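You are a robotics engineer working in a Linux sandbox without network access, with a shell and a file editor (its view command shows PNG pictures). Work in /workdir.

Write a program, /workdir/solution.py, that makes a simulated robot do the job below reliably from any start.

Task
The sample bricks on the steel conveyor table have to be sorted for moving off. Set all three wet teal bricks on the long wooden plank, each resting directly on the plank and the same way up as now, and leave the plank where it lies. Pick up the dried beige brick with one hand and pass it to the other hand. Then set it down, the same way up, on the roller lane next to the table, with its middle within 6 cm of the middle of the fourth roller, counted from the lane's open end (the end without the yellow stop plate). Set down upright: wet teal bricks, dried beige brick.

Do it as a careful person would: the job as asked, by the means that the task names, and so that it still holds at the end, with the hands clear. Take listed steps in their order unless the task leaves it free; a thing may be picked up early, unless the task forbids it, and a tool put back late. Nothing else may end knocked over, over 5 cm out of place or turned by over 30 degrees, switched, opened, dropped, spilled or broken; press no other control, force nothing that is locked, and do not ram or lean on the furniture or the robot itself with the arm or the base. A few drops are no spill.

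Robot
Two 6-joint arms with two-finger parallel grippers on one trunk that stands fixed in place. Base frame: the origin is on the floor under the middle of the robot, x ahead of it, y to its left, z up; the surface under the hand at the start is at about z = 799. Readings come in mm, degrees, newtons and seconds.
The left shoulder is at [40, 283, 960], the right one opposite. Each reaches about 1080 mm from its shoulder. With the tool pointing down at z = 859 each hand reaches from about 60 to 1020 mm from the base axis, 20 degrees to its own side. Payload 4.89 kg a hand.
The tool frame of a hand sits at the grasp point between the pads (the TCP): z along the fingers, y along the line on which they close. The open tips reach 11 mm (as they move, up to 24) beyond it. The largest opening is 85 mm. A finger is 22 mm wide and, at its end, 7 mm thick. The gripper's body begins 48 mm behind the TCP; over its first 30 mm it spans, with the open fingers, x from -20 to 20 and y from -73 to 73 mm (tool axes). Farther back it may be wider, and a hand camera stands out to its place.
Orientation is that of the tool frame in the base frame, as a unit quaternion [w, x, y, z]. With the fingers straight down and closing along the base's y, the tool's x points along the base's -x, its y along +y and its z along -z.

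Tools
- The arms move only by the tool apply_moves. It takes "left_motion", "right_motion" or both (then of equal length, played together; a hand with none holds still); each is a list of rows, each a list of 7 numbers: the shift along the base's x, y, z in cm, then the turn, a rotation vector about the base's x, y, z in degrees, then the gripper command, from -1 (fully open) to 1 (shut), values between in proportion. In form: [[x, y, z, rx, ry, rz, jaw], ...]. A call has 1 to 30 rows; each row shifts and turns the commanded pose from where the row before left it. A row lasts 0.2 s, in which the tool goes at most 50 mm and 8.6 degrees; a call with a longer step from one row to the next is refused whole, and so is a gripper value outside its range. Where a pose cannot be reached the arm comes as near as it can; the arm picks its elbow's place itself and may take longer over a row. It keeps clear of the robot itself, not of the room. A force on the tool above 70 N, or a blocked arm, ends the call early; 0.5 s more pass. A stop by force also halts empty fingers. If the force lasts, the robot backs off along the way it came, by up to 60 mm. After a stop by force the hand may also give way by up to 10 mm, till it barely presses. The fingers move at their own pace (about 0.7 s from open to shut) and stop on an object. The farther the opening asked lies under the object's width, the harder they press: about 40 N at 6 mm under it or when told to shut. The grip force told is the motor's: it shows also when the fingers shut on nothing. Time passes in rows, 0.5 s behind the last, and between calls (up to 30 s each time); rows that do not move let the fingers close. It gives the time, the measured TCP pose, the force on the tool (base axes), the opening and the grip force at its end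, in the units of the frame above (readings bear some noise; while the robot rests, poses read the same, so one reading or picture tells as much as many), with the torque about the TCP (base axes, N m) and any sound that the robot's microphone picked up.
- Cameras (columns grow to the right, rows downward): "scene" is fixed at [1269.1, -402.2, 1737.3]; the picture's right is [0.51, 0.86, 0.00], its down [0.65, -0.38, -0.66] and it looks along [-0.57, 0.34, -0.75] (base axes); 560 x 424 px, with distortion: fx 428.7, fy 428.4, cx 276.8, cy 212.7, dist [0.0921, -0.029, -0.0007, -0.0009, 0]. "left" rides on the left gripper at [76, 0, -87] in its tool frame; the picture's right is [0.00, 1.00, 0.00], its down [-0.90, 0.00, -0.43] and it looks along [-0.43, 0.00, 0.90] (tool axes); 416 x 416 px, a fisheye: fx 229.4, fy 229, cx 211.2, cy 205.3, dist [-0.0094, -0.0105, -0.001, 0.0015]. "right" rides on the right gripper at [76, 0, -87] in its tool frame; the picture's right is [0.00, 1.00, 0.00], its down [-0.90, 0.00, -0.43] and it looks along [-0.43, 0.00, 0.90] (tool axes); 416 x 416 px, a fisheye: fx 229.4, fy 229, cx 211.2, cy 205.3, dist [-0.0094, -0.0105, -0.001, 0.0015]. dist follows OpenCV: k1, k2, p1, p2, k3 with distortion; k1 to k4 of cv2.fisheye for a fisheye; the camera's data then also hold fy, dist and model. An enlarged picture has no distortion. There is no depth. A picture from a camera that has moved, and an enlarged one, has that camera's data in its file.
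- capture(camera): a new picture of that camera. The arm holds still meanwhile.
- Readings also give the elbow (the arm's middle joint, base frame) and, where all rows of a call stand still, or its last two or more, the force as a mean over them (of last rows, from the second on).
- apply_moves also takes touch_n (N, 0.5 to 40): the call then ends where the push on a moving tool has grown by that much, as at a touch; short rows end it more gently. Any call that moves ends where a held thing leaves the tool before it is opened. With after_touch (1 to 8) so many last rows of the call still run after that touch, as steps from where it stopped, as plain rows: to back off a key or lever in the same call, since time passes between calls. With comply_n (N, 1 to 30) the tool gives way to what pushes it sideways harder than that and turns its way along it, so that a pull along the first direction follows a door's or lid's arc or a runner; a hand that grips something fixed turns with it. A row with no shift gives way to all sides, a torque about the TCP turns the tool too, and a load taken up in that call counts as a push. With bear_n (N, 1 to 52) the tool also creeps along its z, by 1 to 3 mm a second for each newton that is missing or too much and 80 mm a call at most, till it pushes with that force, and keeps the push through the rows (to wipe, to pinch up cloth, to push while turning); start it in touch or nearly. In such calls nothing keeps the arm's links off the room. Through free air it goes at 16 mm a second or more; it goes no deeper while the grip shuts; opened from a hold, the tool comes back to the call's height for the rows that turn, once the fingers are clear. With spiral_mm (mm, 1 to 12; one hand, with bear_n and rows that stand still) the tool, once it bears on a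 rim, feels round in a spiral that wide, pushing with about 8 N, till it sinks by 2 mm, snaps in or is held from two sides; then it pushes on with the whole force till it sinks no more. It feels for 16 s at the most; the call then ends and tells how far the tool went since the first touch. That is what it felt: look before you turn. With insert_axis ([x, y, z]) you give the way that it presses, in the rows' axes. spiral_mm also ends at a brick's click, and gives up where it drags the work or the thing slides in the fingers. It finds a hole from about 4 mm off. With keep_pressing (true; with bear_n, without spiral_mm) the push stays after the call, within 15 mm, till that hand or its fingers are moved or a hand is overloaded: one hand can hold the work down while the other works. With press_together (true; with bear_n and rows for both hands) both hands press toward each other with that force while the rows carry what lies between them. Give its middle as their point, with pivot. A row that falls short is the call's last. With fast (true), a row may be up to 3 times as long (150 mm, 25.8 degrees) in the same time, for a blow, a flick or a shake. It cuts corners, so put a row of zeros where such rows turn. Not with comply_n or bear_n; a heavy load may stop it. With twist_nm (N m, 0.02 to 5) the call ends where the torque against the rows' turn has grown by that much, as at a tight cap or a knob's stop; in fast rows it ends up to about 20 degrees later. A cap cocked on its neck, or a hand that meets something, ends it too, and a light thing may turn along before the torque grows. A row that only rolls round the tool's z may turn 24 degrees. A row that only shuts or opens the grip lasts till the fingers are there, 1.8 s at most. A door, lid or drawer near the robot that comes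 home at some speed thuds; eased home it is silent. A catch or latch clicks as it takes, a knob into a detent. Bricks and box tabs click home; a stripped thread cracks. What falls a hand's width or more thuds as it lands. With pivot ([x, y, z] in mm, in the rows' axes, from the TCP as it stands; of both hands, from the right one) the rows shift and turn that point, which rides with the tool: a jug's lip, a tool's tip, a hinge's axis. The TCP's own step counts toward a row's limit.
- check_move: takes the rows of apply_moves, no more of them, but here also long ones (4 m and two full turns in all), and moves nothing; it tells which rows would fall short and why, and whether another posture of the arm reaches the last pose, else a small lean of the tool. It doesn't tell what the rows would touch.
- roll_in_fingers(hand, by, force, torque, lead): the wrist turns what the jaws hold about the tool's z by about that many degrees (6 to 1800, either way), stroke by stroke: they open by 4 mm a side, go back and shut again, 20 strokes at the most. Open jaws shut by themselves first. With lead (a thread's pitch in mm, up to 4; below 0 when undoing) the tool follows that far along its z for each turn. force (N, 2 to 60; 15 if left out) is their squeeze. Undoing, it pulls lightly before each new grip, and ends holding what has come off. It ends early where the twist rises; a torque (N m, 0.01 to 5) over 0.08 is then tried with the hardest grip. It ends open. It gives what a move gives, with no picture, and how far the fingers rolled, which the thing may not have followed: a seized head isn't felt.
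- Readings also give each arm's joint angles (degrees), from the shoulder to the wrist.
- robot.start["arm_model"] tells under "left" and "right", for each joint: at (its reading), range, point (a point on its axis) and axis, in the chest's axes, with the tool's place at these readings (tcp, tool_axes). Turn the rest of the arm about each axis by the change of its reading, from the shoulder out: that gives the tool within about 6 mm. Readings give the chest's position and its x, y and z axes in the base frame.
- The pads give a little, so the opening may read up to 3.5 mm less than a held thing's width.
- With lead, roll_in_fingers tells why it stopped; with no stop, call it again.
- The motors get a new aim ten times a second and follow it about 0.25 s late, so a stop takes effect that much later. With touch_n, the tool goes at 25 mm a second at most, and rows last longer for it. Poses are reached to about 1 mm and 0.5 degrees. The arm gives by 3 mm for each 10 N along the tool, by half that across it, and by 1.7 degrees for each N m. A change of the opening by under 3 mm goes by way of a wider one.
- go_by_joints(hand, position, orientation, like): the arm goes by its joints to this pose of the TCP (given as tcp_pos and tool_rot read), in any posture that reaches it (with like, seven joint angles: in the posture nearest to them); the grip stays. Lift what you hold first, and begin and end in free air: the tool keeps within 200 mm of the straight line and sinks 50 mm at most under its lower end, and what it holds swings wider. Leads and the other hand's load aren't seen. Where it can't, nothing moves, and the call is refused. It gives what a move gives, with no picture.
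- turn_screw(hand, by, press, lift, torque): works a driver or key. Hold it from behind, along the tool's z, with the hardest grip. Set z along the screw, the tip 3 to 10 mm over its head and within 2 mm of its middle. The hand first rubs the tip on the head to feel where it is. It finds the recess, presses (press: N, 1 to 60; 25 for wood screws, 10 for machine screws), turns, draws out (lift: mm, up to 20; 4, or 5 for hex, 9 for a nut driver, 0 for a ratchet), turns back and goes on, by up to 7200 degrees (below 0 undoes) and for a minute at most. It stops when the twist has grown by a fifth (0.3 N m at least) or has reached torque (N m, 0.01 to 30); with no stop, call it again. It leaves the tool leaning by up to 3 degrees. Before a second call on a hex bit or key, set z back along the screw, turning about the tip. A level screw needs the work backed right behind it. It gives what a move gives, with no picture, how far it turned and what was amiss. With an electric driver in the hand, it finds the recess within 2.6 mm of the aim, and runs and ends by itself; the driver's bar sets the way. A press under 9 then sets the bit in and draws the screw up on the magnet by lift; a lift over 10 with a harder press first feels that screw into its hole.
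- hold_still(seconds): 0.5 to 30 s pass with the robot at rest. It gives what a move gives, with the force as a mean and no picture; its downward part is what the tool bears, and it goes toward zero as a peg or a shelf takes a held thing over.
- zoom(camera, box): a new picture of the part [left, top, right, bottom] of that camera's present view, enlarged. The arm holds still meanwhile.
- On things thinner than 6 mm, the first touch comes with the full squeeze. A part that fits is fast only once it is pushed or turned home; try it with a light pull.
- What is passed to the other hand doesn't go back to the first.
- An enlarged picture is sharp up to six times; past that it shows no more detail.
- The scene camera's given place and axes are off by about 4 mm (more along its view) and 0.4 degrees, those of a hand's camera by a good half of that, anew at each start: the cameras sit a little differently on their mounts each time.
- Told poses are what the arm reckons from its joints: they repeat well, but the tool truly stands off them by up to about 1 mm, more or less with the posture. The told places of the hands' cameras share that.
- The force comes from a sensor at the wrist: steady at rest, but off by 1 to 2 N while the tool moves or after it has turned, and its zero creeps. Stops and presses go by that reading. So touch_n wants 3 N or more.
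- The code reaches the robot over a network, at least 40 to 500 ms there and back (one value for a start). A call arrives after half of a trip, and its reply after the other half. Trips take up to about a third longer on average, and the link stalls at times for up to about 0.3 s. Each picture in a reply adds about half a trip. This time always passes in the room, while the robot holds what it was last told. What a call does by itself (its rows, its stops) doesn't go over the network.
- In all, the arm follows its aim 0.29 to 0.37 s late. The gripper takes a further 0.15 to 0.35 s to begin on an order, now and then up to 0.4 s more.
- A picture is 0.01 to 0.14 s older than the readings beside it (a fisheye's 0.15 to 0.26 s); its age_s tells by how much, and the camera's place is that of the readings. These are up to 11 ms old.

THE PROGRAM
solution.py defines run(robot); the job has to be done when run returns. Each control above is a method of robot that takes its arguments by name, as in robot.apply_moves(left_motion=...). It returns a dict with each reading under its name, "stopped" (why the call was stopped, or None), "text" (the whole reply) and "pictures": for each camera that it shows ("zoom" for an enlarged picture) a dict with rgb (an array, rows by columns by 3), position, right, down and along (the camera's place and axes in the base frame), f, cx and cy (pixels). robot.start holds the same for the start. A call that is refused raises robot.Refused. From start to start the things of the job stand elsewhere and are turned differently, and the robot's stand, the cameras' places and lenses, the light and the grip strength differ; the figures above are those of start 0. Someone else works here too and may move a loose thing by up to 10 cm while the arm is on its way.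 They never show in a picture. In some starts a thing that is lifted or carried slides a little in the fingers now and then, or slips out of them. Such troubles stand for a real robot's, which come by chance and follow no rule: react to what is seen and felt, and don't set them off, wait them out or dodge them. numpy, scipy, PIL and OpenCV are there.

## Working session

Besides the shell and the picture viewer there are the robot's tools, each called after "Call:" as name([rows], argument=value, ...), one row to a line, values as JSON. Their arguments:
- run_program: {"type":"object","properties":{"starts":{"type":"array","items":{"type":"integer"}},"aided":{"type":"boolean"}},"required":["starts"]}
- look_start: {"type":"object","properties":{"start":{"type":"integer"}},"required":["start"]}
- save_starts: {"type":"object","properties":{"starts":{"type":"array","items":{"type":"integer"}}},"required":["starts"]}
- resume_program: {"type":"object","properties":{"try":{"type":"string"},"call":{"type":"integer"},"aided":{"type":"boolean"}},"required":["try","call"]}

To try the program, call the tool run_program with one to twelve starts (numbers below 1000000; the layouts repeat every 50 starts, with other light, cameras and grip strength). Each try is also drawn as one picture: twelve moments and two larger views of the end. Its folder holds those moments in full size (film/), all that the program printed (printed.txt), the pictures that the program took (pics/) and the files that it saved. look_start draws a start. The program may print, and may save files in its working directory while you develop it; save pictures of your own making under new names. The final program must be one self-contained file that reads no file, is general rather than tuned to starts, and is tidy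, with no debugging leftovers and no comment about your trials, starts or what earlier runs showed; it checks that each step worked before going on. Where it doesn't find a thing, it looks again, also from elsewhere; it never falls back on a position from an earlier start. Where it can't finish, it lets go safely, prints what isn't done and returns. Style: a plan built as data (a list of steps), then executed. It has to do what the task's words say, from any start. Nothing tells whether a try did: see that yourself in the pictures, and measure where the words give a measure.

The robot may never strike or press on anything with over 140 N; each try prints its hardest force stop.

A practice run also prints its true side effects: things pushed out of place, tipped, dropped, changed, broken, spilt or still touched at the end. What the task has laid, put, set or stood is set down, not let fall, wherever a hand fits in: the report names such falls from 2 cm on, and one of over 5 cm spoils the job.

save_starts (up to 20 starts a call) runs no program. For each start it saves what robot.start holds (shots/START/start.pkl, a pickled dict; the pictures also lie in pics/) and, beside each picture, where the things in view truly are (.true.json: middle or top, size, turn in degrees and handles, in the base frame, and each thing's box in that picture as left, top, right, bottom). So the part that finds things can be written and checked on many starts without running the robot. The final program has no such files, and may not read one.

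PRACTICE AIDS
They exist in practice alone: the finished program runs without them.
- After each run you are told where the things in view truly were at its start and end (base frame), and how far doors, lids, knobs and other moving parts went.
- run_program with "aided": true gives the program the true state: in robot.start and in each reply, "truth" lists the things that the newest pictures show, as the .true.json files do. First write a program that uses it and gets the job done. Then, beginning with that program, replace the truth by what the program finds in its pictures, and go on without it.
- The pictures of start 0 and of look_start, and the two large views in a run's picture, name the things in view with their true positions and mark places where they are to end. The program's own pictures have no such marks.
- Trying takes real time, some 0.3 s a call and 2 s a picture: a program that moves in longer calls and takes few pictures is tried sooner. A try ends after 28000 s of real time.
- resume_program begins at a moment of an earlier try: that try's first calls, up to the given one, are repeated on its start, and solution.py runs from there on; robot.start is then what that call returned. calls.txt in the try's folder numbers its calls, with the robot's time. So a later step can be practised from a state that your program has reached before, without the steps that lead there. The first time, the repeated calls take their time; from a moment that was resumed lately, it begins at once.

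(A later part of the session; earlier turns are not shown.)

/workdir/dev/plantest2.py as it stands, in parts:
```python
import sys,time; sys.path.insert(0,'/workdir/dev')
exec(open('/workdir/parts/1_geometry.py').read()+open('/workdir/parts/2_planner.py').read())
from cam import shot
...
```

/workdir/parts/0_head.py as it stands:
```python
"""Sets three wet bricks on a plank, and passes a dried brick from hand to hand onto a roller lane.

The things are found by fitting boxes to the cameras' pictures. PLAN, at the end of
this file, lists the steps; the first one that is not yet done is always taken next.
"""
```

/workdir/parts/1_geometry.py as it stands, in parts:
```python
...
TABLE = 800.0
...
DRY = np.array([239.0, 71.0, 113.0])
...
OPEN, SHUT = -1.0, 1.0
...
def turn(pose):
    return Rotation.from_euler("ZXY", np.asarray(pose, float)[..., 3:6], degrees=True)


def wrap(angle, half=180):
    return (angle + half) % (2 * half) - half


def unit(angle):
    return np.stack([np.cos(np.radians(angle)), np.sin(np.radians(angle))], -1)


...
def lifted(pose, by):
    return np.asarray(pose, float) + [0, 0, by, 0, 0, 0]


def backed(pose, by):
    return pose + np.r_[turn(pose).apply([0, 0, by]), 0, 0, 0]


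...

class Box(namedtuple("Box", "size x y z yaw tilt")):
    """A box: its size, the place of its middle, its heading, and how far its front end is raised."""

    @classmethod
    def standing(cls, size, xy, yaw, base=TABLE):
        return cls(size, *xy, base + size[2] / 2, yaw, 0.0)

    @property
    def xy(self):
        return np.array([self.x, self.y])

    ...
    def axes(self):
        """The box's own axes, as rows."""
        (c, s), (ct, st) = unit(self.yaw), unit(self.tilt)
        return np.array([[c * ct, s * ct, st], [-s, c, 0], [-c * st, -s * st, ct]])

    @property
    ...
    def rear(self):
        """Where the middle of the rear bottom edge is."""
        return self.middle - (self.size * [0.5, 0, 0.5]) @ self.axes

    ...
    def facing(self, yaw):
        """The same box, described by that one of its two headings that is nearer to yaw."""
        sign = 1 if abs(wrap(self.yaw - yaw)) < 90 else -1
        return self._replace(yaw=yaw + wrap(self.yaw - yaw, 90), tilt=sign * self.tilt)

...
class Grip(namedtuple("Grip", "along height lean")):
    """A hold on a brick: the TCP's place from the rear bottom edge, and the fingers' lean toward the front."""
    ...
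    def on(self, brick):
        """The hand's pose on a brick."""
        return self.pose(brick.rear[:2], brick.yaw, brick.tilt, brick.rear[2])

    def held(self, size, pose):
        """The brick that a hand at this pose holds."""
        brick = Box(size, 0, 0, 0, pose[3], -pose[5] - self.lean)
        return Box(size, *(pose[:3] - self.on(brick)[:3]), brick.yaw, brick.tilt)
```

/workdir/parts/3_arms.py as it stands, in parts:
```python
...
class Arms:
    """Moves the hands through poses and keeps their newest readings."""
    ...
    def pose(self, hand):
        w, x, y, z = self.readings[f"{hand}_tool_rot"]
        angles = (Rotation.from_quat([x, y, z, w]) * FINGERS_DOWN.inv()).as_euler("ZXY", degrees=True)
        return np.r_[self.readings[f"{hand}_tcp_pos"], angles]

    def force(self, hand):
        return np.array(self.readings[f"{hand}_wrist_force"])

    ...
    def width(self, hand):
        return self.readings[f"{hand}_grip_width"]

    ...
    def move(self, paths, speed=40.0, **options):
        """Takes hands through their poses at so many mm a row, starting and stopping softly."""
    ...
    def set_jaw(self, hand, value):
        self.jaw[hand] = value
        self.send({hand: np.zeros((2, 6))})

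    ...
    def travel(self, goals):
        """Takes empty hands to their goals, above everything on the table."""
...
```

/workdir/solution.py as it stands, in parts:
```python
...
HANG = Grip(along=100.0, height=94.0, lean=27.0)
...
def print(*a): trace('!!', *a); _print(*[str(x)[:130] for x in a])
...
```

```bash
cd /workdir; cp -r parts dev/parts_v2; python3 - <<'E'
p='parts/1_geometry.py'; s=open(p).read()
s=s.replace('''class Box(namedtuple("Box", "size x y z yaw tilt")):
    """A box: its size, the place of its middle, its heading, and how far its front end is raised."""
''','''class Box(namedtuple("Box", "size x y z yaw tilt roll", defaults=(0.0, 0.0))):
    """A box: its size, the place of its middle, its heading, and how far its front end and left side are raised."""
''')
s=s.replace("return cls(size, *xy, base + size[2] / 2, yaw, 0.0)","return cls(size, *xy, base + size[2] / 2, yaw)")
s=s.replace('''        (c, s), (ct, st) = unit(self.yaw), unit(self.tilt)
        return np.array([[c * ct, s * ct, st], [-s, c, 0], [-c * st, -s * st, ct]])
''','''        (c, s), (ct, st), (cr, sr) = unit(self[4:])
        leaning = np.array([[ct, -sr * st, cr * st], [0, cr, sr], [-st, -sr * ct, cr * ct]])
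        return leaning @ [[c, s, 0], [-s, c, 0], [0, 0, 1]]
''')
s=s.replace("tilt=sign * self.tilt)","tilt=sign * self.tilt, roll=sign * self.roll)")
s=s.replace('''        return self.pose(brick.rear[:2], brick.yaw, brick.tilt, brick.rear[2])
''','''        place = brick.rear + [self.along, 0, self.height] @ brick.axes
        return np.r_[place, brick.yaw, brick.roll, -brick.tilt - self.lean]
''')
s=s.replace('''        brick = Box(size, 0, 0, 0, pose[3], -pose[5] - self.lean)
        return Box(size, *(pose[:3] - self.on(brick)[:3]), brick.yaw, brick.tilt)
''','''        angles = pose[3], -pose[5] - self.lean, pose[4]
        return Box(size, *(pose[:3] - self.on(Box(size, 0, 0, 0, *angles))[:3]), *angles)
''')
open(p,'w').write(s)
E
cat > dev/exp2.py <<'E'

np.set_printoptions(precision=1, suppress=True, linewidth=220)
def run(robot):
    A = Arms(robot); out = open('trace.txt', 'w')
    def P(*a): print(*a, file=out, flush=True)
    def dry(): return [t for t in A.readings['truth'] if 'dried' in t['name']][0]
    def hang(xy, yaw, tilt, roll, low):
        b = Box(DRY, *xy, 0, yaw, -tilt, roll); return b._replace(z=low - b.bottom)
    h = 'left'
    A.travel({h: [560, 600, 1100, -90, 0, 0]})
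    for G, roll in ((HANG, 20), (HANG, 28), (HANG, 36), (HANG, 44), (Grip(101, 89, 30), 28), (Grip(101, 89, 30), 36), (Grip(101, 89, 30), 44)):
        A.readings['truth'] = robot.capture(camera=h)['truth']; t = dry()
        if t['tilt'] > 5: P('fallen', t); return
        b = Box.standing(DRY, t['centre'][:2], wrap(t['yaw'] + 90, 90) - 90)
        g = G.on(b)
        A.travel({h: backed(g, 70)}); A.set_jaw(h, OPEN); f0 = A.force(h)
        try: A.move({h: [g]}, speed=5, touch_n=7)
        except Trouble: P('touched at', A.pose(h)[2] - g[2])
        A.set_jaw(h, SHUT); line = []
        def note():
            t = dry(); p = A.pose(h); i = turn(p).inv().apply(t['centre'] - p[:3])
            line.append(f"{f0[2] - A.force(h)[2]:.0f}/{t['foot_top_z'][0] - 800:.0f}/{i.round().astype(int)}/w{A.width(h):.1f}"); return -i[2]
        i0 = note()
        way = [G.on(hang(b.xy, b.yaw, G.lean * min(1, max(0, 2 * s - 1)), roll * min(1, 2 * s), TABLE + 3)) for s in np.linspace(0, 1, 13)]
        with suppress(Trouble): A.move({h: way[1:]}, speed=6)
        note()
        for low, dy, sp in ((8, 0, 3), (14, 0, 3), (20, 0, 3), (20, -50, 12), (20, 0, 12), (20, -50, 12), (20, 0, 12)):
            try: A.move({h: [G.on(hang(b.xy + [0, dy], b.yaw, G.lean, roll, TABLE + low))]}, speed=sp)
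            except Trouble as e: line.append(str(e)[:30]); break
            if note() > i0 + 12: break
        P(G, roll, 'g', A.readings[h + '_grasp_force'], *line)
        with suppress(Trouble):
            up = max(0, A.pose(h)[2] - way[-1][2] - (dry()['foot_top_z'][0] - 800) - 2)
            A.move({h: [lifted(w, up) for w in way[::-1]]}, speed=6)
        A.set_jaw(h, OPEN)
        with suppress(Trouble): A.move({h: [backed(A.pose(h), 70)]})
        A.travel({h: [*b.xy, 1050, b.yaw, 0, 0]})
E
cat parts/0_head.py parts/1_geometry.py parts/3_arms.py > solution.py; echo "HANG = Grip(along=100.0, height=94.0, lean=27.0)" >> solution.py; cat dev/exp2.py >> solution.py; python3 -B -c "import solution"; head -5 runs/016_start50/calls.txt; cat runs/016_start50/trace.txt; grep -n survey runs/015_start50/trace.txt | cut -c1-220
```

```text
1 3.8 s apply_moves
2 4.0 s capture
3 6.2 s apply_moves
4 7.5 s apply_moves
5 11.7 s apply_moves
10 0 0 g 20.5 w 71.3 tilt 0 F/foot/in 10/0/46 14/0/46 21/0/47 25/0/47 31/0/48 30/0/50 30/0/52 31/0/54 29/0/57 31/0/58
19 0 0 g 20.3 w 71.3 tilt 0 F/foot/in 6/0/38 11/0/38 17/0/38 22/0/38 27/0/39 27/0/41 25/0/43 24/0/46 27/0/46 25/0/49
27 0 0 g 21.0 w 71.3 tilt 0 F/foot/in 1/0/30 10/0/30 16/0/30 19/0/30 26/0/31 26/0/33 22/0/36 27/0/36 25/0/40 24/0/41
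34 0 0 g 19.4 w 71.3 tilt 0 F/foot/in -1/0/24 -0/0/26 5/0/27 11/0/27 16/0/28 20/0/28 27/0/28 22/0/32 24/0/33 25/0/35
40 0 0 g 19.8 w 71.3 tilt 0 F/foot/in -0/0/19 1/0/21 -2/0/24 2/0/24 1/0/27 7/0/27 8/0/27 17/0/28 23/0/28 28/0/28
19 27 0 g 21.0 w 71.3 tilt 0 F/foot/in 4/0/34 14/0/34 14/0/35 21/0/35 27/0/36 25/0/39 26/0/40 25/0/42 20/0/45 26/0/45
27 0 20 g 21.1 w 71.5 tilt 19 F/foot/in 10/0/30 15/0/30 20/0/29 30/0/30 30/0/32 27/0/35 30/0/37 29/0/39 30/0/41 30/0/43
34 0 30 g 19.7 w 71.5 tilt 28 F/foot/in 1/0/26 8/0/26 14/0/26 22/0/27 26/0/27 31/0/28 32/2/28 32/4/29 33/5/28 32/8/29
34 0 45 g 19.4 w 72.0 tilt 42 F/foot/in 2/0/27 8/0/27 14/0/27 19/0/27 32/0/27 34/1/27 34/2/28 34/5/28 34/6/28 34/8/28
40 0 45 g 19.4 w 74.1 tilt 39 F/foot/in -5/0/23 0/0/23 2/0/24 6/0/24 14/0/25 21/0/25 28/0/25 33/0/25 33/2/25 33/4/25
34 0 60 g 20.6 w 74.8 tilt 53 F/foot/in 6/0/26 8/0/27 14/0/27 19/0/27 31/0/27 33/0/28 33/0/28 34/1/28 34/3/29 33/5/29
1:12 survey [580.9 338.7 860. ] y13 e1 | [628.8 -90.4 860. ] y3 e1 | [536.4  86.8 860. ] y-27 e1 | [528.5 606.5 856.5] y77 e2 | [888.5 249.7 811. ] y0 e1 r4 [ 560. -380.] F0 [-1  0 -3] [ 0  0 -1]
11:73 survey [854.4 312.  882. ] y-0 e0 | [628.9 -90.6 860. ] y3 e1 | [536.5  86.5 860. ] y-27 e1 | [528.3 606.3 856.5] y77 e1 | [889.3 249.3 811. ] y-0 e1 r4 [ 560. -380.] F0 [-1  0 -2] [1 0 0]
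20:131 survey [850.2 142.7 882. ] y-0 e0 | [629. -91. 860.] y3 e1 | [854.6 312.  882. ] y-0 e1 | [528.4 606.4 856.5] y77 e2 | [889.3 249.5 811. ] y-0 e1 r4 [ 560. -380.] F0 [-2  0 -3] [0 1 0]
28:182 survey [570.4 -37.5 860. ] y21 e1 | [850.4 142.8 882. ] y-0 e0 | [854.6 312.  882. ] y-0 e1 | [528.4 605.9 856.5] y77 e1 | [889.3 248.7 811. ] y0 e2 r4 [ 560. -380.] F0 [-2  0 -2] [ 0  0 -1]
34:227 survey [651.1 -31.8 860. ] y8 e0 | [854.6 312.5 882. ] y-0 e1 | [850.3 143.3 882. ] y-0 e0 | [528.1 606.6 856.5] y77 e2 | [889.  249.8 811. ] y0 e1 r4 [ 560. -380.] F0 [-1  0 -2] [ 0  1 -1]
42:277 survey [850.4 143.2 882. ] y-0 e0 | [854.6 312.6 882. ] y-0 e1 | [666.1 -48.1 860. ] y0 e1 | [528.2 606.5 856.5] y77 e2 | [889.5 249.7 811. ] y-0 e1 r4 [ 560. -380.] F0 [-1  0 -2] [ 1  1 -1]
50:328 survey [850.6 143.2 882. ] y-0 e1 | [854.7 312.5 882. ] y-0 e1 | [682.  -49.5 860. ] y-0 e1 | [528.2 606.6 856.5] y77 e2 | [889.5 249.7 811. ] y0 e1 r4 [ 560. -380.] F0 [-1  0 -2] [1 1 0]
59:382 survey [834.  -49.5 882. ] y-0 e1 | [855.  312.2 882. ] y-0 e1 | [850.7 143.  882. ] y-0 e1 | [528.5 606.3 856.5] y77 e1 | [889.1 249.1 811. ] y0 e1 r4 [ 560. -380.] F0 [-1  0 -3] [0 1 0]
63:428 survey [854.8 312.3 882. ] y-0 e1 | [833.8 -49.4 882. ] y-0 e0 | [850.5 143.  882. ] y-0 e1 | [528.  600.7 856.5] y77 e2 | [889.2 249.6 811. ] y-0 e1 r4 [ 560. -380.] F0 [-1  0 -5] [ 1  1 -1]
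67:474 survey [855.  312.1 882. ] y-0 e1 | [833.9 -49.7 882. ] y-0 e1 | [850.7 142.6 882. ] y-0 e1 | [528.9 594.4 856.5] y77 e1 | [889.4 249.3 811. ] y-0 e1 r4 [ 560. -380.] F0 [-1  0 -5] [ 2  0 -1]
71:520 survey [854.9 312.3 882. ] y-0 e1 | [833.7 -49.6 882. ] y-0 e1 | [850.5 143.  882. ] y-0 e1 | [529.  589.7 856.5] y77 e2 | [889.5 249.5 811. ] y-0 e1 r4 [ 560. -380.] F0 [-1  1 -5] [1 1 0]
75:564 survey [833.8 -49.6 882. ] y-0 e1 | [854.9 312.2 882. ] y-0 e1 | [850.6 142.8 882. ] y-0 e1 | [528.7 587.  856.5] y77 e1 | [891.6 249.4 811. ] y-1 e2 r4 [ 560. -380.] F0 [-1  1 -5] [ 0  1 -1]
79:608 survey [833.6 -49.8 882. ] y-0 e1 | [854.8 311.9 882. ] y-0 e1 | [850.6 142.6 882. ] y-0 e1 | [527.2 581.5 856.5] y77 e2 | [891.5 248.9 811. ] y-1 e2 r4 [ 560. -380.] F0 [-1  0 -5] [ 0  1 -1]
83:655 survey [833.7 -49.8 882. ] y-0 e1 | [855.  312.1 882. ] y-0 e1 | [850.7 142.7 882. ] y-0 e1 | [526.1 575.1 856.5] y78 e1 | [891.6 249.3 811. ] y-1 e2 r4 [ 560. -380.] F0 [-1  1 -5] [ 1  0 -1]
87:700 survey [855. 312. 882.] y-0 e1 | [850.7 142.5 882. ] y-0 e1 | [833.7 -49.9 882. ] y-0 e1 | [525.8 569.8 856.5] y78 e1 | [891.6 249.4 811. ] y-1 e2 r4 [ 560. -380.] F0 [-1  0 -5] [0 1 0]
91:747 survey [854.8 311.9 882. ] y-0 e1 | [833.7 -49.9 882. ] y-0 e1 | [850.6 142.6 882. ] y-0 e1 | [524.2 564.6 856.5] y78 e1 | [891.6 249.2 811. ] y-1 e2 r4 [ 560. -380.] F0 [-1  0 -5] [1 1 0]
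95:792 survey [833.6 -49.7 882. ] y-0 e1 | [854.7 312.1 882. ] y-0 e1 | [850.4 142.7 882. ] y-0 e0 | [525.1 559.3 856.5] y78 e1 | [891.5 249.3 811. ] y-1 e2 r4 [ 560. -380.] F0 [-1  0 -5] [2 1 0]
99:839 survey [854.8 312.1 882. ] y-0 e1 | [833.6 -49.7 882. ] y-0 e1 | [850.6 142.8 882. ] y-0 e1 | [524.1 554.2 856.5] y78 e1 | [891.5 249.4 811. ] y-1 e2 r4 [ 560. -380.] F0 [-1  0 -6] [ 1  0 -1]
103:884 survey [854.9 311.9 882. ] y-0 e1 | [833.7 -49.9 882. ] y-0 e1 | [850.6 142.5 882. ] y-0 e1 | [524.4 549.5 856.5] y78 e2 | [891.6 249.3 811. ] y-1 e2 r4 [ 560. -380.] F0 [-1  0 -5] [ 2  0 -1]
107:929 survey [855. 312. 882.] y-0 e1 | [833.6 -50.  882. ] y-0 e1 | [850.5 142.5 882. ] y-0 e1 | [524.7 544.1 856.5] y77 e1 | [891.8 249.1 811. ] y-1 e2 r4 [ 560. -380.] F0 [-2  0 -5] [1 0 0]
111:974 survey [833.7 -49.8 882. ] y-0 e1 | [854.9 312.3 882. ] y-0 e1 | [850.5 142.7 882. ] y-0 e1 | [524.7 541.8 856.5] y77 e2 | [891.6 249.3 811. ] y-1 e2 r4 [ 560. -380.] F0 [-2  0 -5] [ 1  1 -1]
115:1019 survey [854.9 312.1 882. ] y-0 e1 | [833.7 -49.8 882. ] y-0 e1 | [850.7 142.7 882. ] y-0 e1 | [524.4 536.6 856.5] y77 e2 | [891.6 249.1 811. ] y-1 e2 r4 [ 560. -380.] F0 [-1  1 -6] [1 1 0]
119:1064 survey [855.1 311.8 882. ] y-0 e1 | [833.8 -50.  882. ] y-0 e1 | [850.7 142.3 882. ] y-0 e1 | [524.5 530.8 856.5] y76 e1 | [891.8 248.8 811. ] y-1 e2 r4 [ 560. -380.] F0 [-2  0 -5] [ 1  1 -1]
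123:1110 survey [854.8 312.2 882. ] y-0 e1 | [833.7 -49.8 882. ] y-0 e1 | [850.5 142.8 882. ] y-0 e1 | [524.  527.1 856.5] y76 e1 | [891.5 249.3 811. ] y-1 e2 r4 [ 560. -380.] F0 [-1  0 -5] [0 1 0]
```

Call:
run_program(starts=[50], aided=true)

```text
start 50: the program ran to its end; ended at 349 s after 118 calls; force stops 5, the hardest at 72 N; side effects: none; picture: runs/017_start50/film.png
truly, at the start (base frame, mm): wet brick middle [581.0, 338.0, 860.0], turned -167.0 degrees; wooden plank middle [889.0, 250.0, 811.0], turned 0.0 degrees; wet brick middle [630.0, -90.0, 860.0], turned -177.0 degrees; wet brick middle [537.0, 87.0, 860.0], turned -27.0 degrees; dried brick middle [528.0, 605.0, 856.0], turned 77.0 degrees; roller lane top [520.0, -380.0, 800.0], turned -90.0 degrees; third lane roller middle [513.0, -380.0, 780.0], turned to 0.0 degrees (shut 0.0, open 360.0); second lane roller middle [469.0, -380.0, 780.0], turned to 0.0 degrees (shut 0.0, open 360.0); fourth lane roller middle [557.0, -380.0, 780.0], turned to 0.0 degrees (shut 0.0, open 360.0); first lane roller middle [425.0, -380.0, 780.0], turned to 0.0 degrees (shut 0.0, open 360.0); fifth lane roller middle [601.0, -380.0, 780.0], turned to 0.0 degrees (shut 0.0, open 360.0); sixth lane roller middle [645.0, -380.0, 780.0], turned to 0.0 degrees (shut 0.0, open 360.0); seventh lane roller middle [689.0, -380.0, 780.0], turned to 0.0 degrees (shut 0.0, open 360.0)
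truly, at the end (base frame, mm): wet brick middle [581.0, 337.0, 860.0], turned -168.0 degrees; wooden plank middle [920.0, 243.0, 811.0], turned -5.0 degrees; wet brick middle [630.0, -90.0, 860.0], turned -177.0 degrees; wet brick middle [537.0, 87.0, 860.0], turned -27.0 degrees; dried brick middle [742.0, 477.0, 856.0], turned 27.0 degrees; roller lane top [520.0, -380.0, 800.0], turned -90.0 degrees; third lane roller middle [513.0, -380.0, 780.0], turned to 0.0 degrees (shut 0.0, open 360.0); second lane roller middle [469.0, -380.0, 780.0], turned to 0.0 degrees (shut 0.0, open 360.0); fourth lane roller middle [557.0, -380.0, 780.0], turned to 0.0 degrees (shut 0.0, open 360.0); first lane roller middle [425.0, -380.0, 780.0], turned to 0.0 degrees (shut 0.0, open 360.0); fifth lane roller middle [601.0, -380.0, 780.0], turned to 0.0 degrees (shut 0.0, open 360.0); sixth lane roller middle [645.0, -380.0, 780.0], turned to 0.0 degrees (shut 0.0, open 360.0); seventh lane roller middle [689.0, -380.0, 780.0], turned to 0.0 degrees (shut 0.0, open 360.0)
truly, parts that move: third lane roller turns from 0 (shut) to 360 (open) degrees: 0 at the start, 0 to 0 on the way, 0 at the end; second lane roller turns from 0 (shut) to 360 (open) degrees: 0 at the start, 0 to 0 on the way, 0 at the end; fourth lane roller turns from 0 (shut) to 360 (open) degrees: 0 at the start, 0 to 0 on the way, 0 at the end; first lane roller turns from 0 (shut) to 360 (open) degrees: 0 at the start, 0 to 0 on the way, 0 at the end; fifth lane roller turns from 0 (shut) to 360 (open) degrees: 0 at the start, 0 to 0 on the way, 0 at the end; sixth lane roller turns from 0 (shut) to 360 (open) degrees: 0 at the start, 0 to 0 on the way, 0 at the end; seventh lane roller turns from 0 (shut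) to 360 (open) degrees: 0 at the start, 0 to 0 on the way, 0 at the end
```

```bash
cd /workdir; cat runs/017_start50/trace.txt | sed 's/  */ /g'
```

```text
Grip(along=100.0, height=94.0, lean=27.0) 20 g 16.2 1/0/[ 0 -1 -42]/w71.5 30/0/[ 6 -5 -61]/w72.4 stopped in row 7 (left hand): 
Grip(along=100.0, height=94.0, lean=27.0) 28 g 17.1 -2/0/[ 0 -1 -43]/w71.5 -3/0/[ 0 3 -92]/w0.0 -1/0/[ 6 -10 -106]/w0.0
Grip(along=100.0, height=94.0, lean=27.0) 36 g 16.5 -0/0/[ 1 0 -43]/w71.3 -11/0/[ -8 -12 -73]/w38.4 stopped in row 8 (left hand): 
Grip(along=100.0, height=94.0, lean=27.0) 44 g 15.3 0/0/[ 0 0 -43]/w71.5 -9/0/[ -6 -13 -65]/w51.7 stopped in row 13 (left hand):
Grip(along=101, height=89, lean=30) 28 g 16.1 -4/0/[ -1 0 -39]/w74.8 -5/0/[ -1 5 -92]/w0.0 stopped in row 6 (left hand): 
Grip(along=101, height=89, lean=30) 36 g 16.7 -5/0/[ -1 0 -40]/w73.6 -10/0/[ -5 -6 -78]/w29.3 stopped in row 18 (left hand):
Grip(along=101, height=89, lean=30) 44 g 15.8 -4/0/[ -1 -1 -41]/w73.2 -8/0/[ -6 -12 -71]/w42.0 stopped in row 12 (left hand):
```

View /workdir/runs/017_start50/film.png

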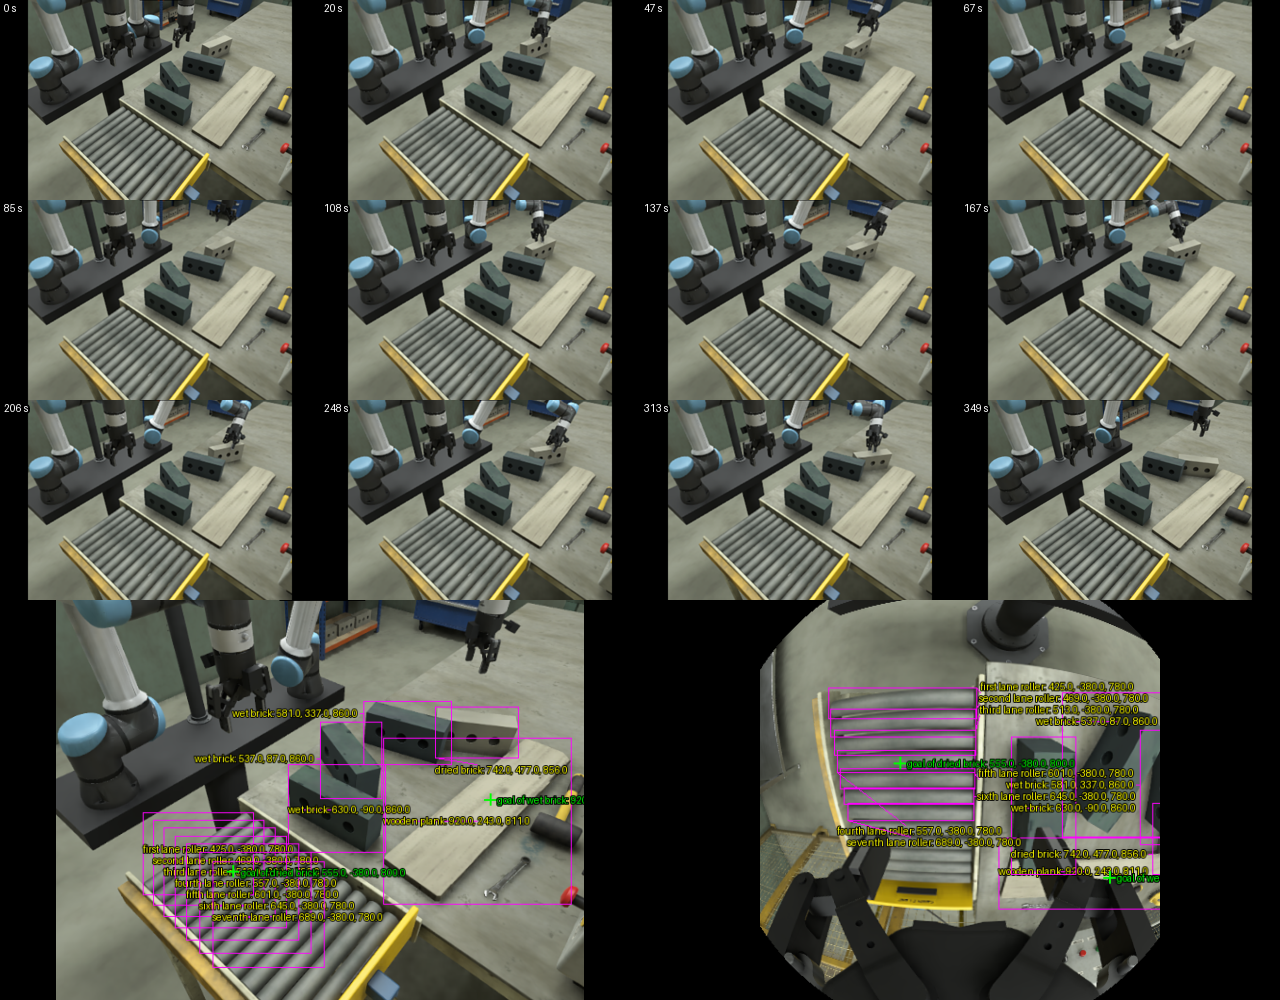

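```bash
cd /workdir; python3 - <<'E'
p='dev/exp2.py'; s=open(p).read()
s=s.replace("for G, roll in ((HANG, 20), (HANG, 28), (HANG, 36), (HANG, 44), (Grip(101, 89, 30), 28), (Grip(101, 89, 30), 36), (Grip(101, 89, 30), 44)):",
"for G, roll in ((HANG, 30), (HANG, 40), (Grip(101, 91, 27), 30), (Grip(101, 91, 27), 40), (Grip(119.5, 84, 0), 40)):")
s=s.replace("""        way = [G.on(hang(b.xy, b.yaw, G.lean * min(1, max(0, 2 * s - 1)), roll * min(1, 2 * s), TABLE + 3)) for s in np.linspace(0, 1, 13)]
        with suppress(Trouble): A.move({h: way[1:]}, speed=6)
        note()
""","""        loc = DRY * [0.5, -0.5, -0.5]; piv = b.middle + loc @ b.axes
        def on_corner(tilt, r, up):
            c = Box(DRY, 0, 0, 0, b.yaw, -tilt, r); return Box(DRY, *(piv + [0, 0, up] - loc @ c.axes), b.yaw, -tilt, r)
        way = [G.on(on_corner(G.lean * min(1, max(0, 2 * s - 1)), roll * min(1, 2 * s), 2 * min(1, 4 * s))) for s in np.linspace(0, 1, 13)]
        with suppress(Trouble):
            for part in (way[1:4], way[4:7], way[7:10], way[10:]):
                A.move({h: part}, speed=6); note()
        e = on_corner(G.lean, roll, 0)
""")
s=s.replace("G.on(hang(b.xy + [0, dy], b.yaw, G.lean, roll, TABLE + low))","G.on(hang(e.xy + [0, dy], b.yaw, G.lean, roll, TABLE + low))")
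s=s.replace("((8, 0, 3), (14, 0, 3), (20, 0, 3), (20, -50, 12), (20, 0, 12), (20, -50, 12), (20, 0, 12))","((6, 0, 3), (11, 0, 3), (18, 0, 3), (18, 50, 12), (18, 0, 12))")
open(p,'w').write(s)
E
cat parts/0_head.py parts/1_geometry.py parts/3_arms.py > solution.py; echo "HANG = Grip(along=100.0, height=94.0, lean=27.0)" >> solution.py; cat dev/exp2.py >> solution.py; python3 -B -c "import solution"
```

```text
(no output)
```

Call:
run_program(starts=[50], aided=true)

```text
start 50: the program ran to its end; ended at 288 s after 94 calls; force stops 0; side effects: none; picture: runs/018_start50/film.png
truly, at the start (base frame, mm): wet brick middle [581.0, 338.0, 860.0], turned -167.0 degrees; wooden plank middle [889.0, 250.0, 811.0], turned 0.0 degrees; wet brick middle [630.0, -90.0, 860.0], turned -177.0 degrees; wet brick middle [537.0, 87.0, 860.0], turned -27.0 degrees; dried brick middle [528.0, 605.0, 856.0], turned 77.0 degrees; roller lane top [520.0, -380.0, 800.0], turned -90.0 degrees; third lane roller middle [513.0, -380.0, 780.0], turned to 0.0 degrees (shut 0.0, open 360.0); second lane roller middle [469.0, -380.0, 780.0], turned to 0.0 degrees (shut 0.0, open 360.0); fourth lane roller middle [557.0, -380.0, 780.0], turned to 0.0 degrees (shut 0.0, open 360.0); first lane roller middle [425.0, -380.0, 780.0], turned to 0.0 degrees (shut 0.0, open 360.0); fifth lane roller middle [601.0, -380.0, 780.0], turned to 0.0 degrees (shut 0.0, open 360.0); sixth lane roller middle [645.0, -380.0, 780.0], turned to 0.0 degrees (shut 0.0, open 360.0); seventh lane roller middle [689.0, -380.0, 780.0], turned to 0.0 degrees (shut 0.0, open 360.0)
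truly, at the end (base frame, mm): wet brick middle [581.0, 338.0, 860.0], turned -167.0 degrees; wooden plank middle [889.0, 250.0, 811.0], turned 0.0 degrees; wet brick middle [630.0, -90.0, 860.0], turned -177.0 degrees; wet brick middle [537.0, 87.0, 860.0], turned -27.0 degrees; dried brick middle [420.0, 545.0, 856.0], turned 102.0 degrees; roller lane top [520.0, -380.0, 800.0], turned -90.0 degrees; third lane roller middle [513.0, -380.0, 780.0], turned to 0.0 degrees (shut 0.0, open 360.0); second lane roller middle [469.0, -380.0, 780.0], turned to 0.0 degrees (shut 0.0, open 360.0); fourth lane roller middle [557.0, -380.0, 780.0], turned to 0.0 degrees (shut 0.0, open 360.0); first lane roller middle [425.0, -380.0, 780.0], turned to 0.0 degrees (shut 0.0, open 360.0); fifth lane roller middle [601.0, -380.0, 780.0], turned to 0.0 degrees (shut 0.0, open 360.0); sixth lane roller middle [645.0, -380.0, 780.0], turned to 0.0 degrees (shut 0.0, open 360.0); seventh lane roller middle [689.0, -380.0, 780.0], turned to 0.0 degrees (shut 0.0, open 360.0)
truly, parts that move: third lane roller turns from 0 (shut) to 360 (open) degrees: 0 at the start, 0 to 0 on the way, 0 at the end; second lane roller turns from 0 (shut) to 360 (open) degrees: 0 at the start, 0 to 0 on the way, 0 at the end; fourth lane roller turns from 0 (shut) to 360 (open) degrees: 0 at the start, 0 to 0 on the way, 0 at the end; first lane roller turns from 0 (shut) to 360 (open) degrees: 0 at the start, 0 to 0 on the way, 0 at the end; fifth lane roller turns from 0 (shut) to 360 (open) degrees: 0 at the start, 0 to 0 on the way, 0 at the end; sixth lane roller turns from 0 (shut) to 360 (open) degrees: 0 at the start, 0 to 0 on the way, 0 at the end; seventh lane roller turns from 0 (shut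) to 360 (open) degrees: 0 at the start, 0 to 0 on the way, 0 at the end
```

```bash
cd /workdir; cat runs/018_start50/trace.txt | sed 's/  */ /g'
```

```text
Grip(along=100.0, height=94.0, lean=27.0) 30 g 21.2 3/0/[ 1 -1 -43]/w71.3 12/0/[ 1 0 -43]/w71.3 15/0/[ 2 -1 -43]/w71.5 30/0/[ -1 -1 -47]/w72.0 25/0/[ 1 -1 -49]/w71.5 32/0/[ 0 0 -49]/w71.5 32/0/[ -3 -2 -52]/w72.4 31/0/[ -4 -4 -55]/w73.2 25/0/[ 3 -9 -69]/w72.8
Grip(along=100.0, height=94.0, lean=27.0) 40 g 21.7 0/0/[ 1 0 -42]/w71.3 9/0/[ 1 0 -41]/w71.5 14/0/[ 0 0 -42]/w71.5 16/0/[ 1 -1 -42]/w71.5 26/0/[ -1 -2 -45]/w72.0 26/0/[ -2 -3 -46]/w73.2 28/0/[ -3 -3 -47]/w73.6 26/0/[ -6 -5 -49]/w74.1 21/0/[ 0 -12 -65]/w74.3
Grip(along=101, height=91, lean=27) 30 g 20.6 -2/0/[ 1 -1 -40]/w71.5 3/0/[ 0 -1 -40]/w71.5 7/0/[ 1 0 -40]/w71.3 25/0/[ 0 -1 -46]/w71.5 23/0/[ 0 -2 -47]/w72.0 28/0/[ 0 -1 -48]/w72.0 28/0/[ -2 -2 -51]/w72.4 27/0/[ -5 -4 -55]/w72.8
Grip(along=101, height=91, lean=27) 40 g 20.2 -1/0/[ 0 1 -40]/w71.3 2/0/[ 1 0 -40]/w71.5 2/0/[ 1 -1 -39]/w71.5 5/0/[ 1 0 -40]/w71.5 27/0/[ 0 -1 -42]/w72.0 25/0/[ 0 -1 -42]/w72.0 25/0/[ 0 -1 -42]/w72.0 25/0/[ 0 -1 -42]/w72.0 26/0/[ -6 -5 -48]/w74.8 20/0/[ -8 -4 -50]/w73.6
Grip(along=119.5, height=84, lean=0) 40 g 20.9 0/0/[ 0 0 -28]/w71.3 7/0/[ 1 0 -27]/w71.3 13/0/[ 1 -1 -27]/w71.3 13/0/[ 1 -1 -27]/w71.3 13/0/[ 1 -1 -27]/w71.3 13/0/[ 1 -1 -27]/w71.3 13/0/[ 1 -1 -27]/w71.3 13/0/[ 1 -1 -27]/w71.3 13/0/[ 1 -1 -27]/w71.3 13/0/[ 1 -1 -27]/w71.3
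```

```bash
cd /workdir; cp dev/parts_v2/1_geometry.py parts/1_geometry.py; for r in runs/01[45]*; do echo $r $(grep survey $r/trace.txt | sed 's/ survey.*F0//' | tr -d '\n' | sed 's/  */ /g' | cut -c1-230); done; cut -c1-200 runs/015_start64/trace.txt | grep -v survey | sed 's/  */ /g' | tail -50
```

```text
runs/014_start1 11 survey [534.8 -11.9 860. ] y0 e2 | [549.1 186.8 860. ] y-20 e1 | [534.8 349.5 860. ] y0 e1 | [598.3 611.3 856.5] y-63 e1 | [797.5 299.5 811. ] y-0 e3 r4 [ 612. -332.]66 survey [774.9 346.9 882. ] y-0 e1 | [534.2 -12. 860. ] y0
runs/014_start3 12 survey [630. 475.8 860. ] y29 e1 | [682.8 216.8 860. ] y80 e1 | [696.5 -63.8 860. ] y-10 e0 | [646.3 739.2 856.5] y-67 e2 | [903.5 380.2 811. ] y-0 e1 r4 [ 664. -332.]77 survey [882.9 436.5 882. ] y-0 e1 | [682.6 216.3 860. ] y
runs/014_start57 13 survey [614.3 380.5 860. ] y34 e1 | [620.6 -69.4 860. ] y13 e2 | [655. 129.4 860. ] y-20 e2 | [659.1 643.4 856.5] y-25 e1 | [882.5 352. 811. ] y-0 e3 r4 [ 660. -384.]79 survey [855.1 173.6 882. ] y-1 e2 | [614.2 380.6 860. ] y3
runs/014_start58 13 survey [546.6 475.5 860. ] y-48 e1 | [574.7 73.2 860. ] y55 e1 | [569.1 286.8 860. ] y-0 e1 | [691.9 755.9 856.5] y-90 e1 | [818.2 241.1 811. ] y0 e2 r4 [ 608. -380.]90 survey [569.2 286.8 860. ] y-0 e1 | [546.5 475.5 860. ] y-
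runs/014_start60 11 survey [522.3 4.1 860. ] y5 e1 | [535.4 445.2 860. ] y-38 e0 | [539. 182. 860.] y-14 e1 | [545.9 727.6 856.5] y12 e1 | [785. 313.4 811. ] y1 e1 r4 [ 564. -332.]69 survey [771.8 12.2 882. ] y1 e1 | [535. 445.5 860. ] y-38 e1 | [
runs/014_start61 11 survey [640.5 384.1 860. ] y-15 e1 | [612.6 -1.7 860. ] y-47 e2 | [661.6 169.4 860. ] y-0 e2 | [579.8 721.8 856.5] y-5 e1 | [934.2 373.1 811. ] y2 e3 r4 [ 612. -328.]68 survey [613. -1.8 860. ] y-47 e2 | [911.8 429.4 882. ] y2
runs/015_start50 12 [-1 0 -3] [ 0 0 -1]73 [-1 0 -2] [1 0 0]131 [-2 0 -3] [0 1 0]182 [-2 0 -2] [ 0 0 -1]227 [-1 0 -2] [ 0 1 -1]277 [-1 0 -2] [ 1 1 -1]328 [-1 0 -2] [1 1 0]382 [-1 0 -3] [0 1 0]428 [-1 0 -5] [ 1 1 -1]474 [-1 0 -5] [ 2 0 -1]520 [-1 1
runs/015_start54 11 [ 1 -1 1] [0 0 0]68 [2 0 0] [0 0 0]125 [ 2 -1 1] [1 0 0]188 [ 3 -2 1] [1 0 0]325 [ 1 -1 1] [0 0 0]
runs/015_start57 13 [ 2 -8 -2] [0 0 1]81 [ 3 -10 -3] [0 1 1]144 [ 2 -5 -2] [0 0 0]194 [ 2 -6 -2] [0 0 0]279 [ 2 -5 -2] [0 1 0]440 [ 3 -11 -1] [1 7 0]
runs/015_start59 12 [0 5 3] [0 1 0]89 [1 4 3] [0 0 0]149 [1 5 3] [0 0 0]237 [1 5 3] [0 1 0]379 [0 7 2] [-4 -1 -2]
runs/015_start62 11 [-2 2 2] [0 0 0]69 [-2 2 2] [0 0 0]125 [0 1 1] [0 0 0]186 [-2 5 3] [0 0 0]320 [0 1 2] [-1 4 1]
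runs/015_start63 11 [ 0 -2 -2] [0 0 0]68 [ 0 -1 -1] [-1 1 0]124 [ 0 -2 -4] [0 0 0]177 [ 1 -2 -2] [ 0 1 -1]307 [ 0 -3 -4] [-1 2 -4]
runs/015_start64 11 [-8 -5 2] [0 0 0]66 [-8 -5 2] [0 0 0]122 [-4 -3 2] [ 1 -1 0]188 [-17 -8 6] [0 0 0]323 [-10 -3 4] [1 2 0]
runs/015_start65 11 [-4 -3 2] [0 1 0]64 [-5 -3 1] [0 0 0]119 [-4 -2 1] [0 0 0]156 [-6 -5 2] [0 1 0]212 [-6 -4 1] [1 0 0]275 [-4 -3 2] [0 0 0]413 [-10 -7 4] [ 2 -2 -5]
runs/015_start66 11 [-1 -2 1] [0 0 0]77 [-1 -2 0] [0 0 0]136 [-1 -2 1] [0 0 0]214 [-1 -2 0] [0 0 0]297 [ 0 -1 0] [0 0 0]429 [ 0 -2 1] [ 1 1 -4]503 [-1 -2 1] [ 1 -2 0]
runs/015_start67 14 [ 1 0 -1] [0 0 0]86 [ 2 0 -1] [0 0 0]173 [ 2 0 -1] [0 0 0]242 [1 0 0] [0 0 0]403 [ 2 -1 -1] [-5 -2 2]
98 load_wet l [795 513 974 1 0 -25] F [ -1 1 -28] w 76.0 g 29 | [730 512 904] y-179 t23 in [-88 0 -36] 
103 load_wet l [853 515 922 1 0 -1] F [ -4 1 -18] w 76.0 g 28 | [767 513 882] y-179 t0 in [-87 0 -38] 
105 relax l [854 515 922 1 0 -1] F [ 0 2 -12] w 76.0 g 29 | [767 513 882] y-179 t0 in [-88 0 -37] 
106 relax l [854 515 922 1 0 -2] F [-4 -2 -2] w 76.0 g 28 | [767 513 882] y-178 t0 in [-88 0 -37] 
 plan ['c636 y142 -89>-141 n6 o66 l0']
142 close_on l [578 57 894 -89 0 0] F [3 0 0] w 76.0 g 29 | [577 143 860] y91 t0 in [-86 0 -35] 
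146 load_wet l [578 85 939 -89 0 -14] F [ 4 -3 -22] w 76.0 g 28 | [577 161 886] y91 t12 in [-86 0 -33] 
150 load_wet l [661 47 955 -63 0 -14] F [ -5 -6 -17] w 76.0 g 29 | [627 111 894] y118 t17 in [-85 0 -41] 
 grip left [211.9 95.6 -2.7] true [214.3 97.1 -2.8]
155 load_wet l [713 143 942 -30 0 -12] F [ -4 -8 -18] w 76.0 g 29 | [647 181 886] y150 t12 in [-86 0 -39] 
 grip left [211.1 97.3 -0.4] true [212.9 98.6 -0.5]
159 load_wet l [734 237 944 1 0 -13] F [-11 -4 -21] w 76.0 g 29 | [658 236 887] y-179 t13 in [-87 0 -39] 
 grip left [213.4 97.7 0.4] true [213.7 99. 0.1]
163 load_wet l [802 238 977 2 0 -25] F [-13 -3 -25] w 76.0 g 29 | [739 236 906] y-178 t24 in [-87 0 -38] 
168 load_wet l [861 239 924 1 0 -1] F [-17 -4 -15] w 76.0 g 29 | [775 236 883] y-179 t1 in [-87 0 -40] 
170 relax l [862 239 924 1 0 -1] F [-6 -4 -7] w 76.0 g 29 | [775 236 882] y-179 t0 in [-87 -1 -41] 
171 relax l [862 239 923 1 0 -1] F [-3 -3 -5] w 76.0 g 29 | [775 236 882] y-179 t0 in [-88 -1 -39] 
172 relax l [862 239 923 1 0 -1] F [-2 -3 -2] w 76.0 g 29 | [775 236 882] y-179 t0 in [-88 -1 -39] 
206 close_on l [506 841 894 -18 0 -27] F [-2 -3 1] w 71.2 g 29 | [525 835 856] y162 t0 in [ 0 0 -43] 
214 lift_dri l [526 837 953 -18 0 0] F [ 0 2 -30] w 71.2 g 29 | [525 838 909] y163 t28 in [ -1 1 -44] 
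216 carry l [525 835 969 -18 0 0] F [ 1 2 -31] w 71.2 g 28 | [524 835 925] y162 t28 in [ -1 0 -44] 
 grip left [99.4 93.3 28.8] true [99.9 95.9 27.9]
219 carry l [475 835 971 -18 0 0] F [ 1 2 -32] w 71.2 g 29 | [474 836 927] y162 t28 in [ -1 0 -44] 
 grip left [99.6 92.9 28.7] true [99.4 95.4 27.9]
225 carry l [475 580 978 -42 0 0] F [ 4 3 -31] w 71.2 g 28 | [475 581 934] y138 t28 in [ -1 1 -44] 
 grip left [101.1 95.9 31.3] true [99.9 95.1 27.9]
232 carry l [477 322 982 -66 0 0] F [ 5 4 -32] w 71.2 g 28 | [477 323 939] y114 t28 in [ -1 0 -43] 
 grip left [103.7 95.8 30.3] true [99.5 96.2 28.2]
238 carry l [476 67 980 -90 0 0] F [ 6 6 -32] w 71.2 g 29 | [476 68 936] y90 t29 in [ -1 1 -44] 
 grip left [100.6 93.2 28.1] true [99.5 95.3 28.7]
 grip left [100.6 93.2 28.2] true [99.4 95.3 28.7]
251 close_on r [476 32 962 90 0 -56] F [-2 -1 0] w 71.6 g 29 | [476 68 936] y90 t29 in [ -1 0 -44] 
257 swing l [476 103 963 -90 0 -55] F [ 5 0 -12] w 71.2 g 29 | [476 67 936] y90 t26 in [ -2 0 -45] 
257 swing r [476 67 981 90 0 0] F [ 1 2 -18] w 71.6 g 28 | [476 67 936] y90 t26 in [ -1 -1 -45] 
258 relax l [476 102 961 -90 0 -55] F [ 3 0 -7] w 71.2 g 28 | [476 67 935] y90 t26 in [ -1 0 -44] 
260 relax l [476 102 960 -90 0 -55] F [ 3 -1 -3] w 71.2 g 29 | [476 67 934] y90 t26 in [ -1 0 -44] 
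 grip right [102.2 95.7 26. ] true [100.1 96.9 26.1]
275 carry r [478 39 984 45 0 0] F [ 1 1 -30] w 71.6 g 29 | [478 39 940] y45 t26 in [ -1 0 -44] 
 grip right [105.3 97.8 23.9] true [100.5 96.7 26.3]
281 carry r [480 12 974 0 0 0] F [ 1 2 -30] w 71.6 g 28 | [478 12 930] y0 t26 in [ -1 0 -44] 
 grip right [101.6 96.9 26.5] true [101.6 97.2 25.7]
285 carry r [ 478 -78 1000 0 0 0] F [ 1 2 -31] w 71.6 g 28 | [477 -79 956] y0 t26 in [ -1 -1 -44] 
 grip right [101.8 96.6 26.3] true [101.2 96.8 25.8]
292 carry r [ 603 -328 1000 0 0 0] F [ 1 2 -30] w 71.6 g 29 | [ 602 -328 956] y0 t26 in [ -1 0 -44] 
 grip right [104.6 94.8 25.5] true [101. 96.5 26.2]
296 carry r [ 602 -328 956 0 0 0] F [ 1 1 -30] w 71.6 g 29 | [ 602 -327 912] y0 t26 in [ 0 0 -44] 
 grip right [104.2 95. 23.4] true [100.4 96.4 26.2]
303 set_on_l r [ 549 -328 898 0 0 -23] F [ -1 0 -20] w 71.2 g 28 | [ 565 -328 856] y0 t0 in [ -1 1 -45] 
305 relax r [ 549 -328 898 0 0 -23] F [ 1 0 -7] w 71.2 g 29 | [ 565 -328 856] y0 t0 in [ -2 0 -45] 
306 relax r [ 549 -328 898 0 0 -23] F [3 0 2] w 71.2 g 29 | [ 565 -328 856] y0 t0 in [ -1 0 -45] 
```

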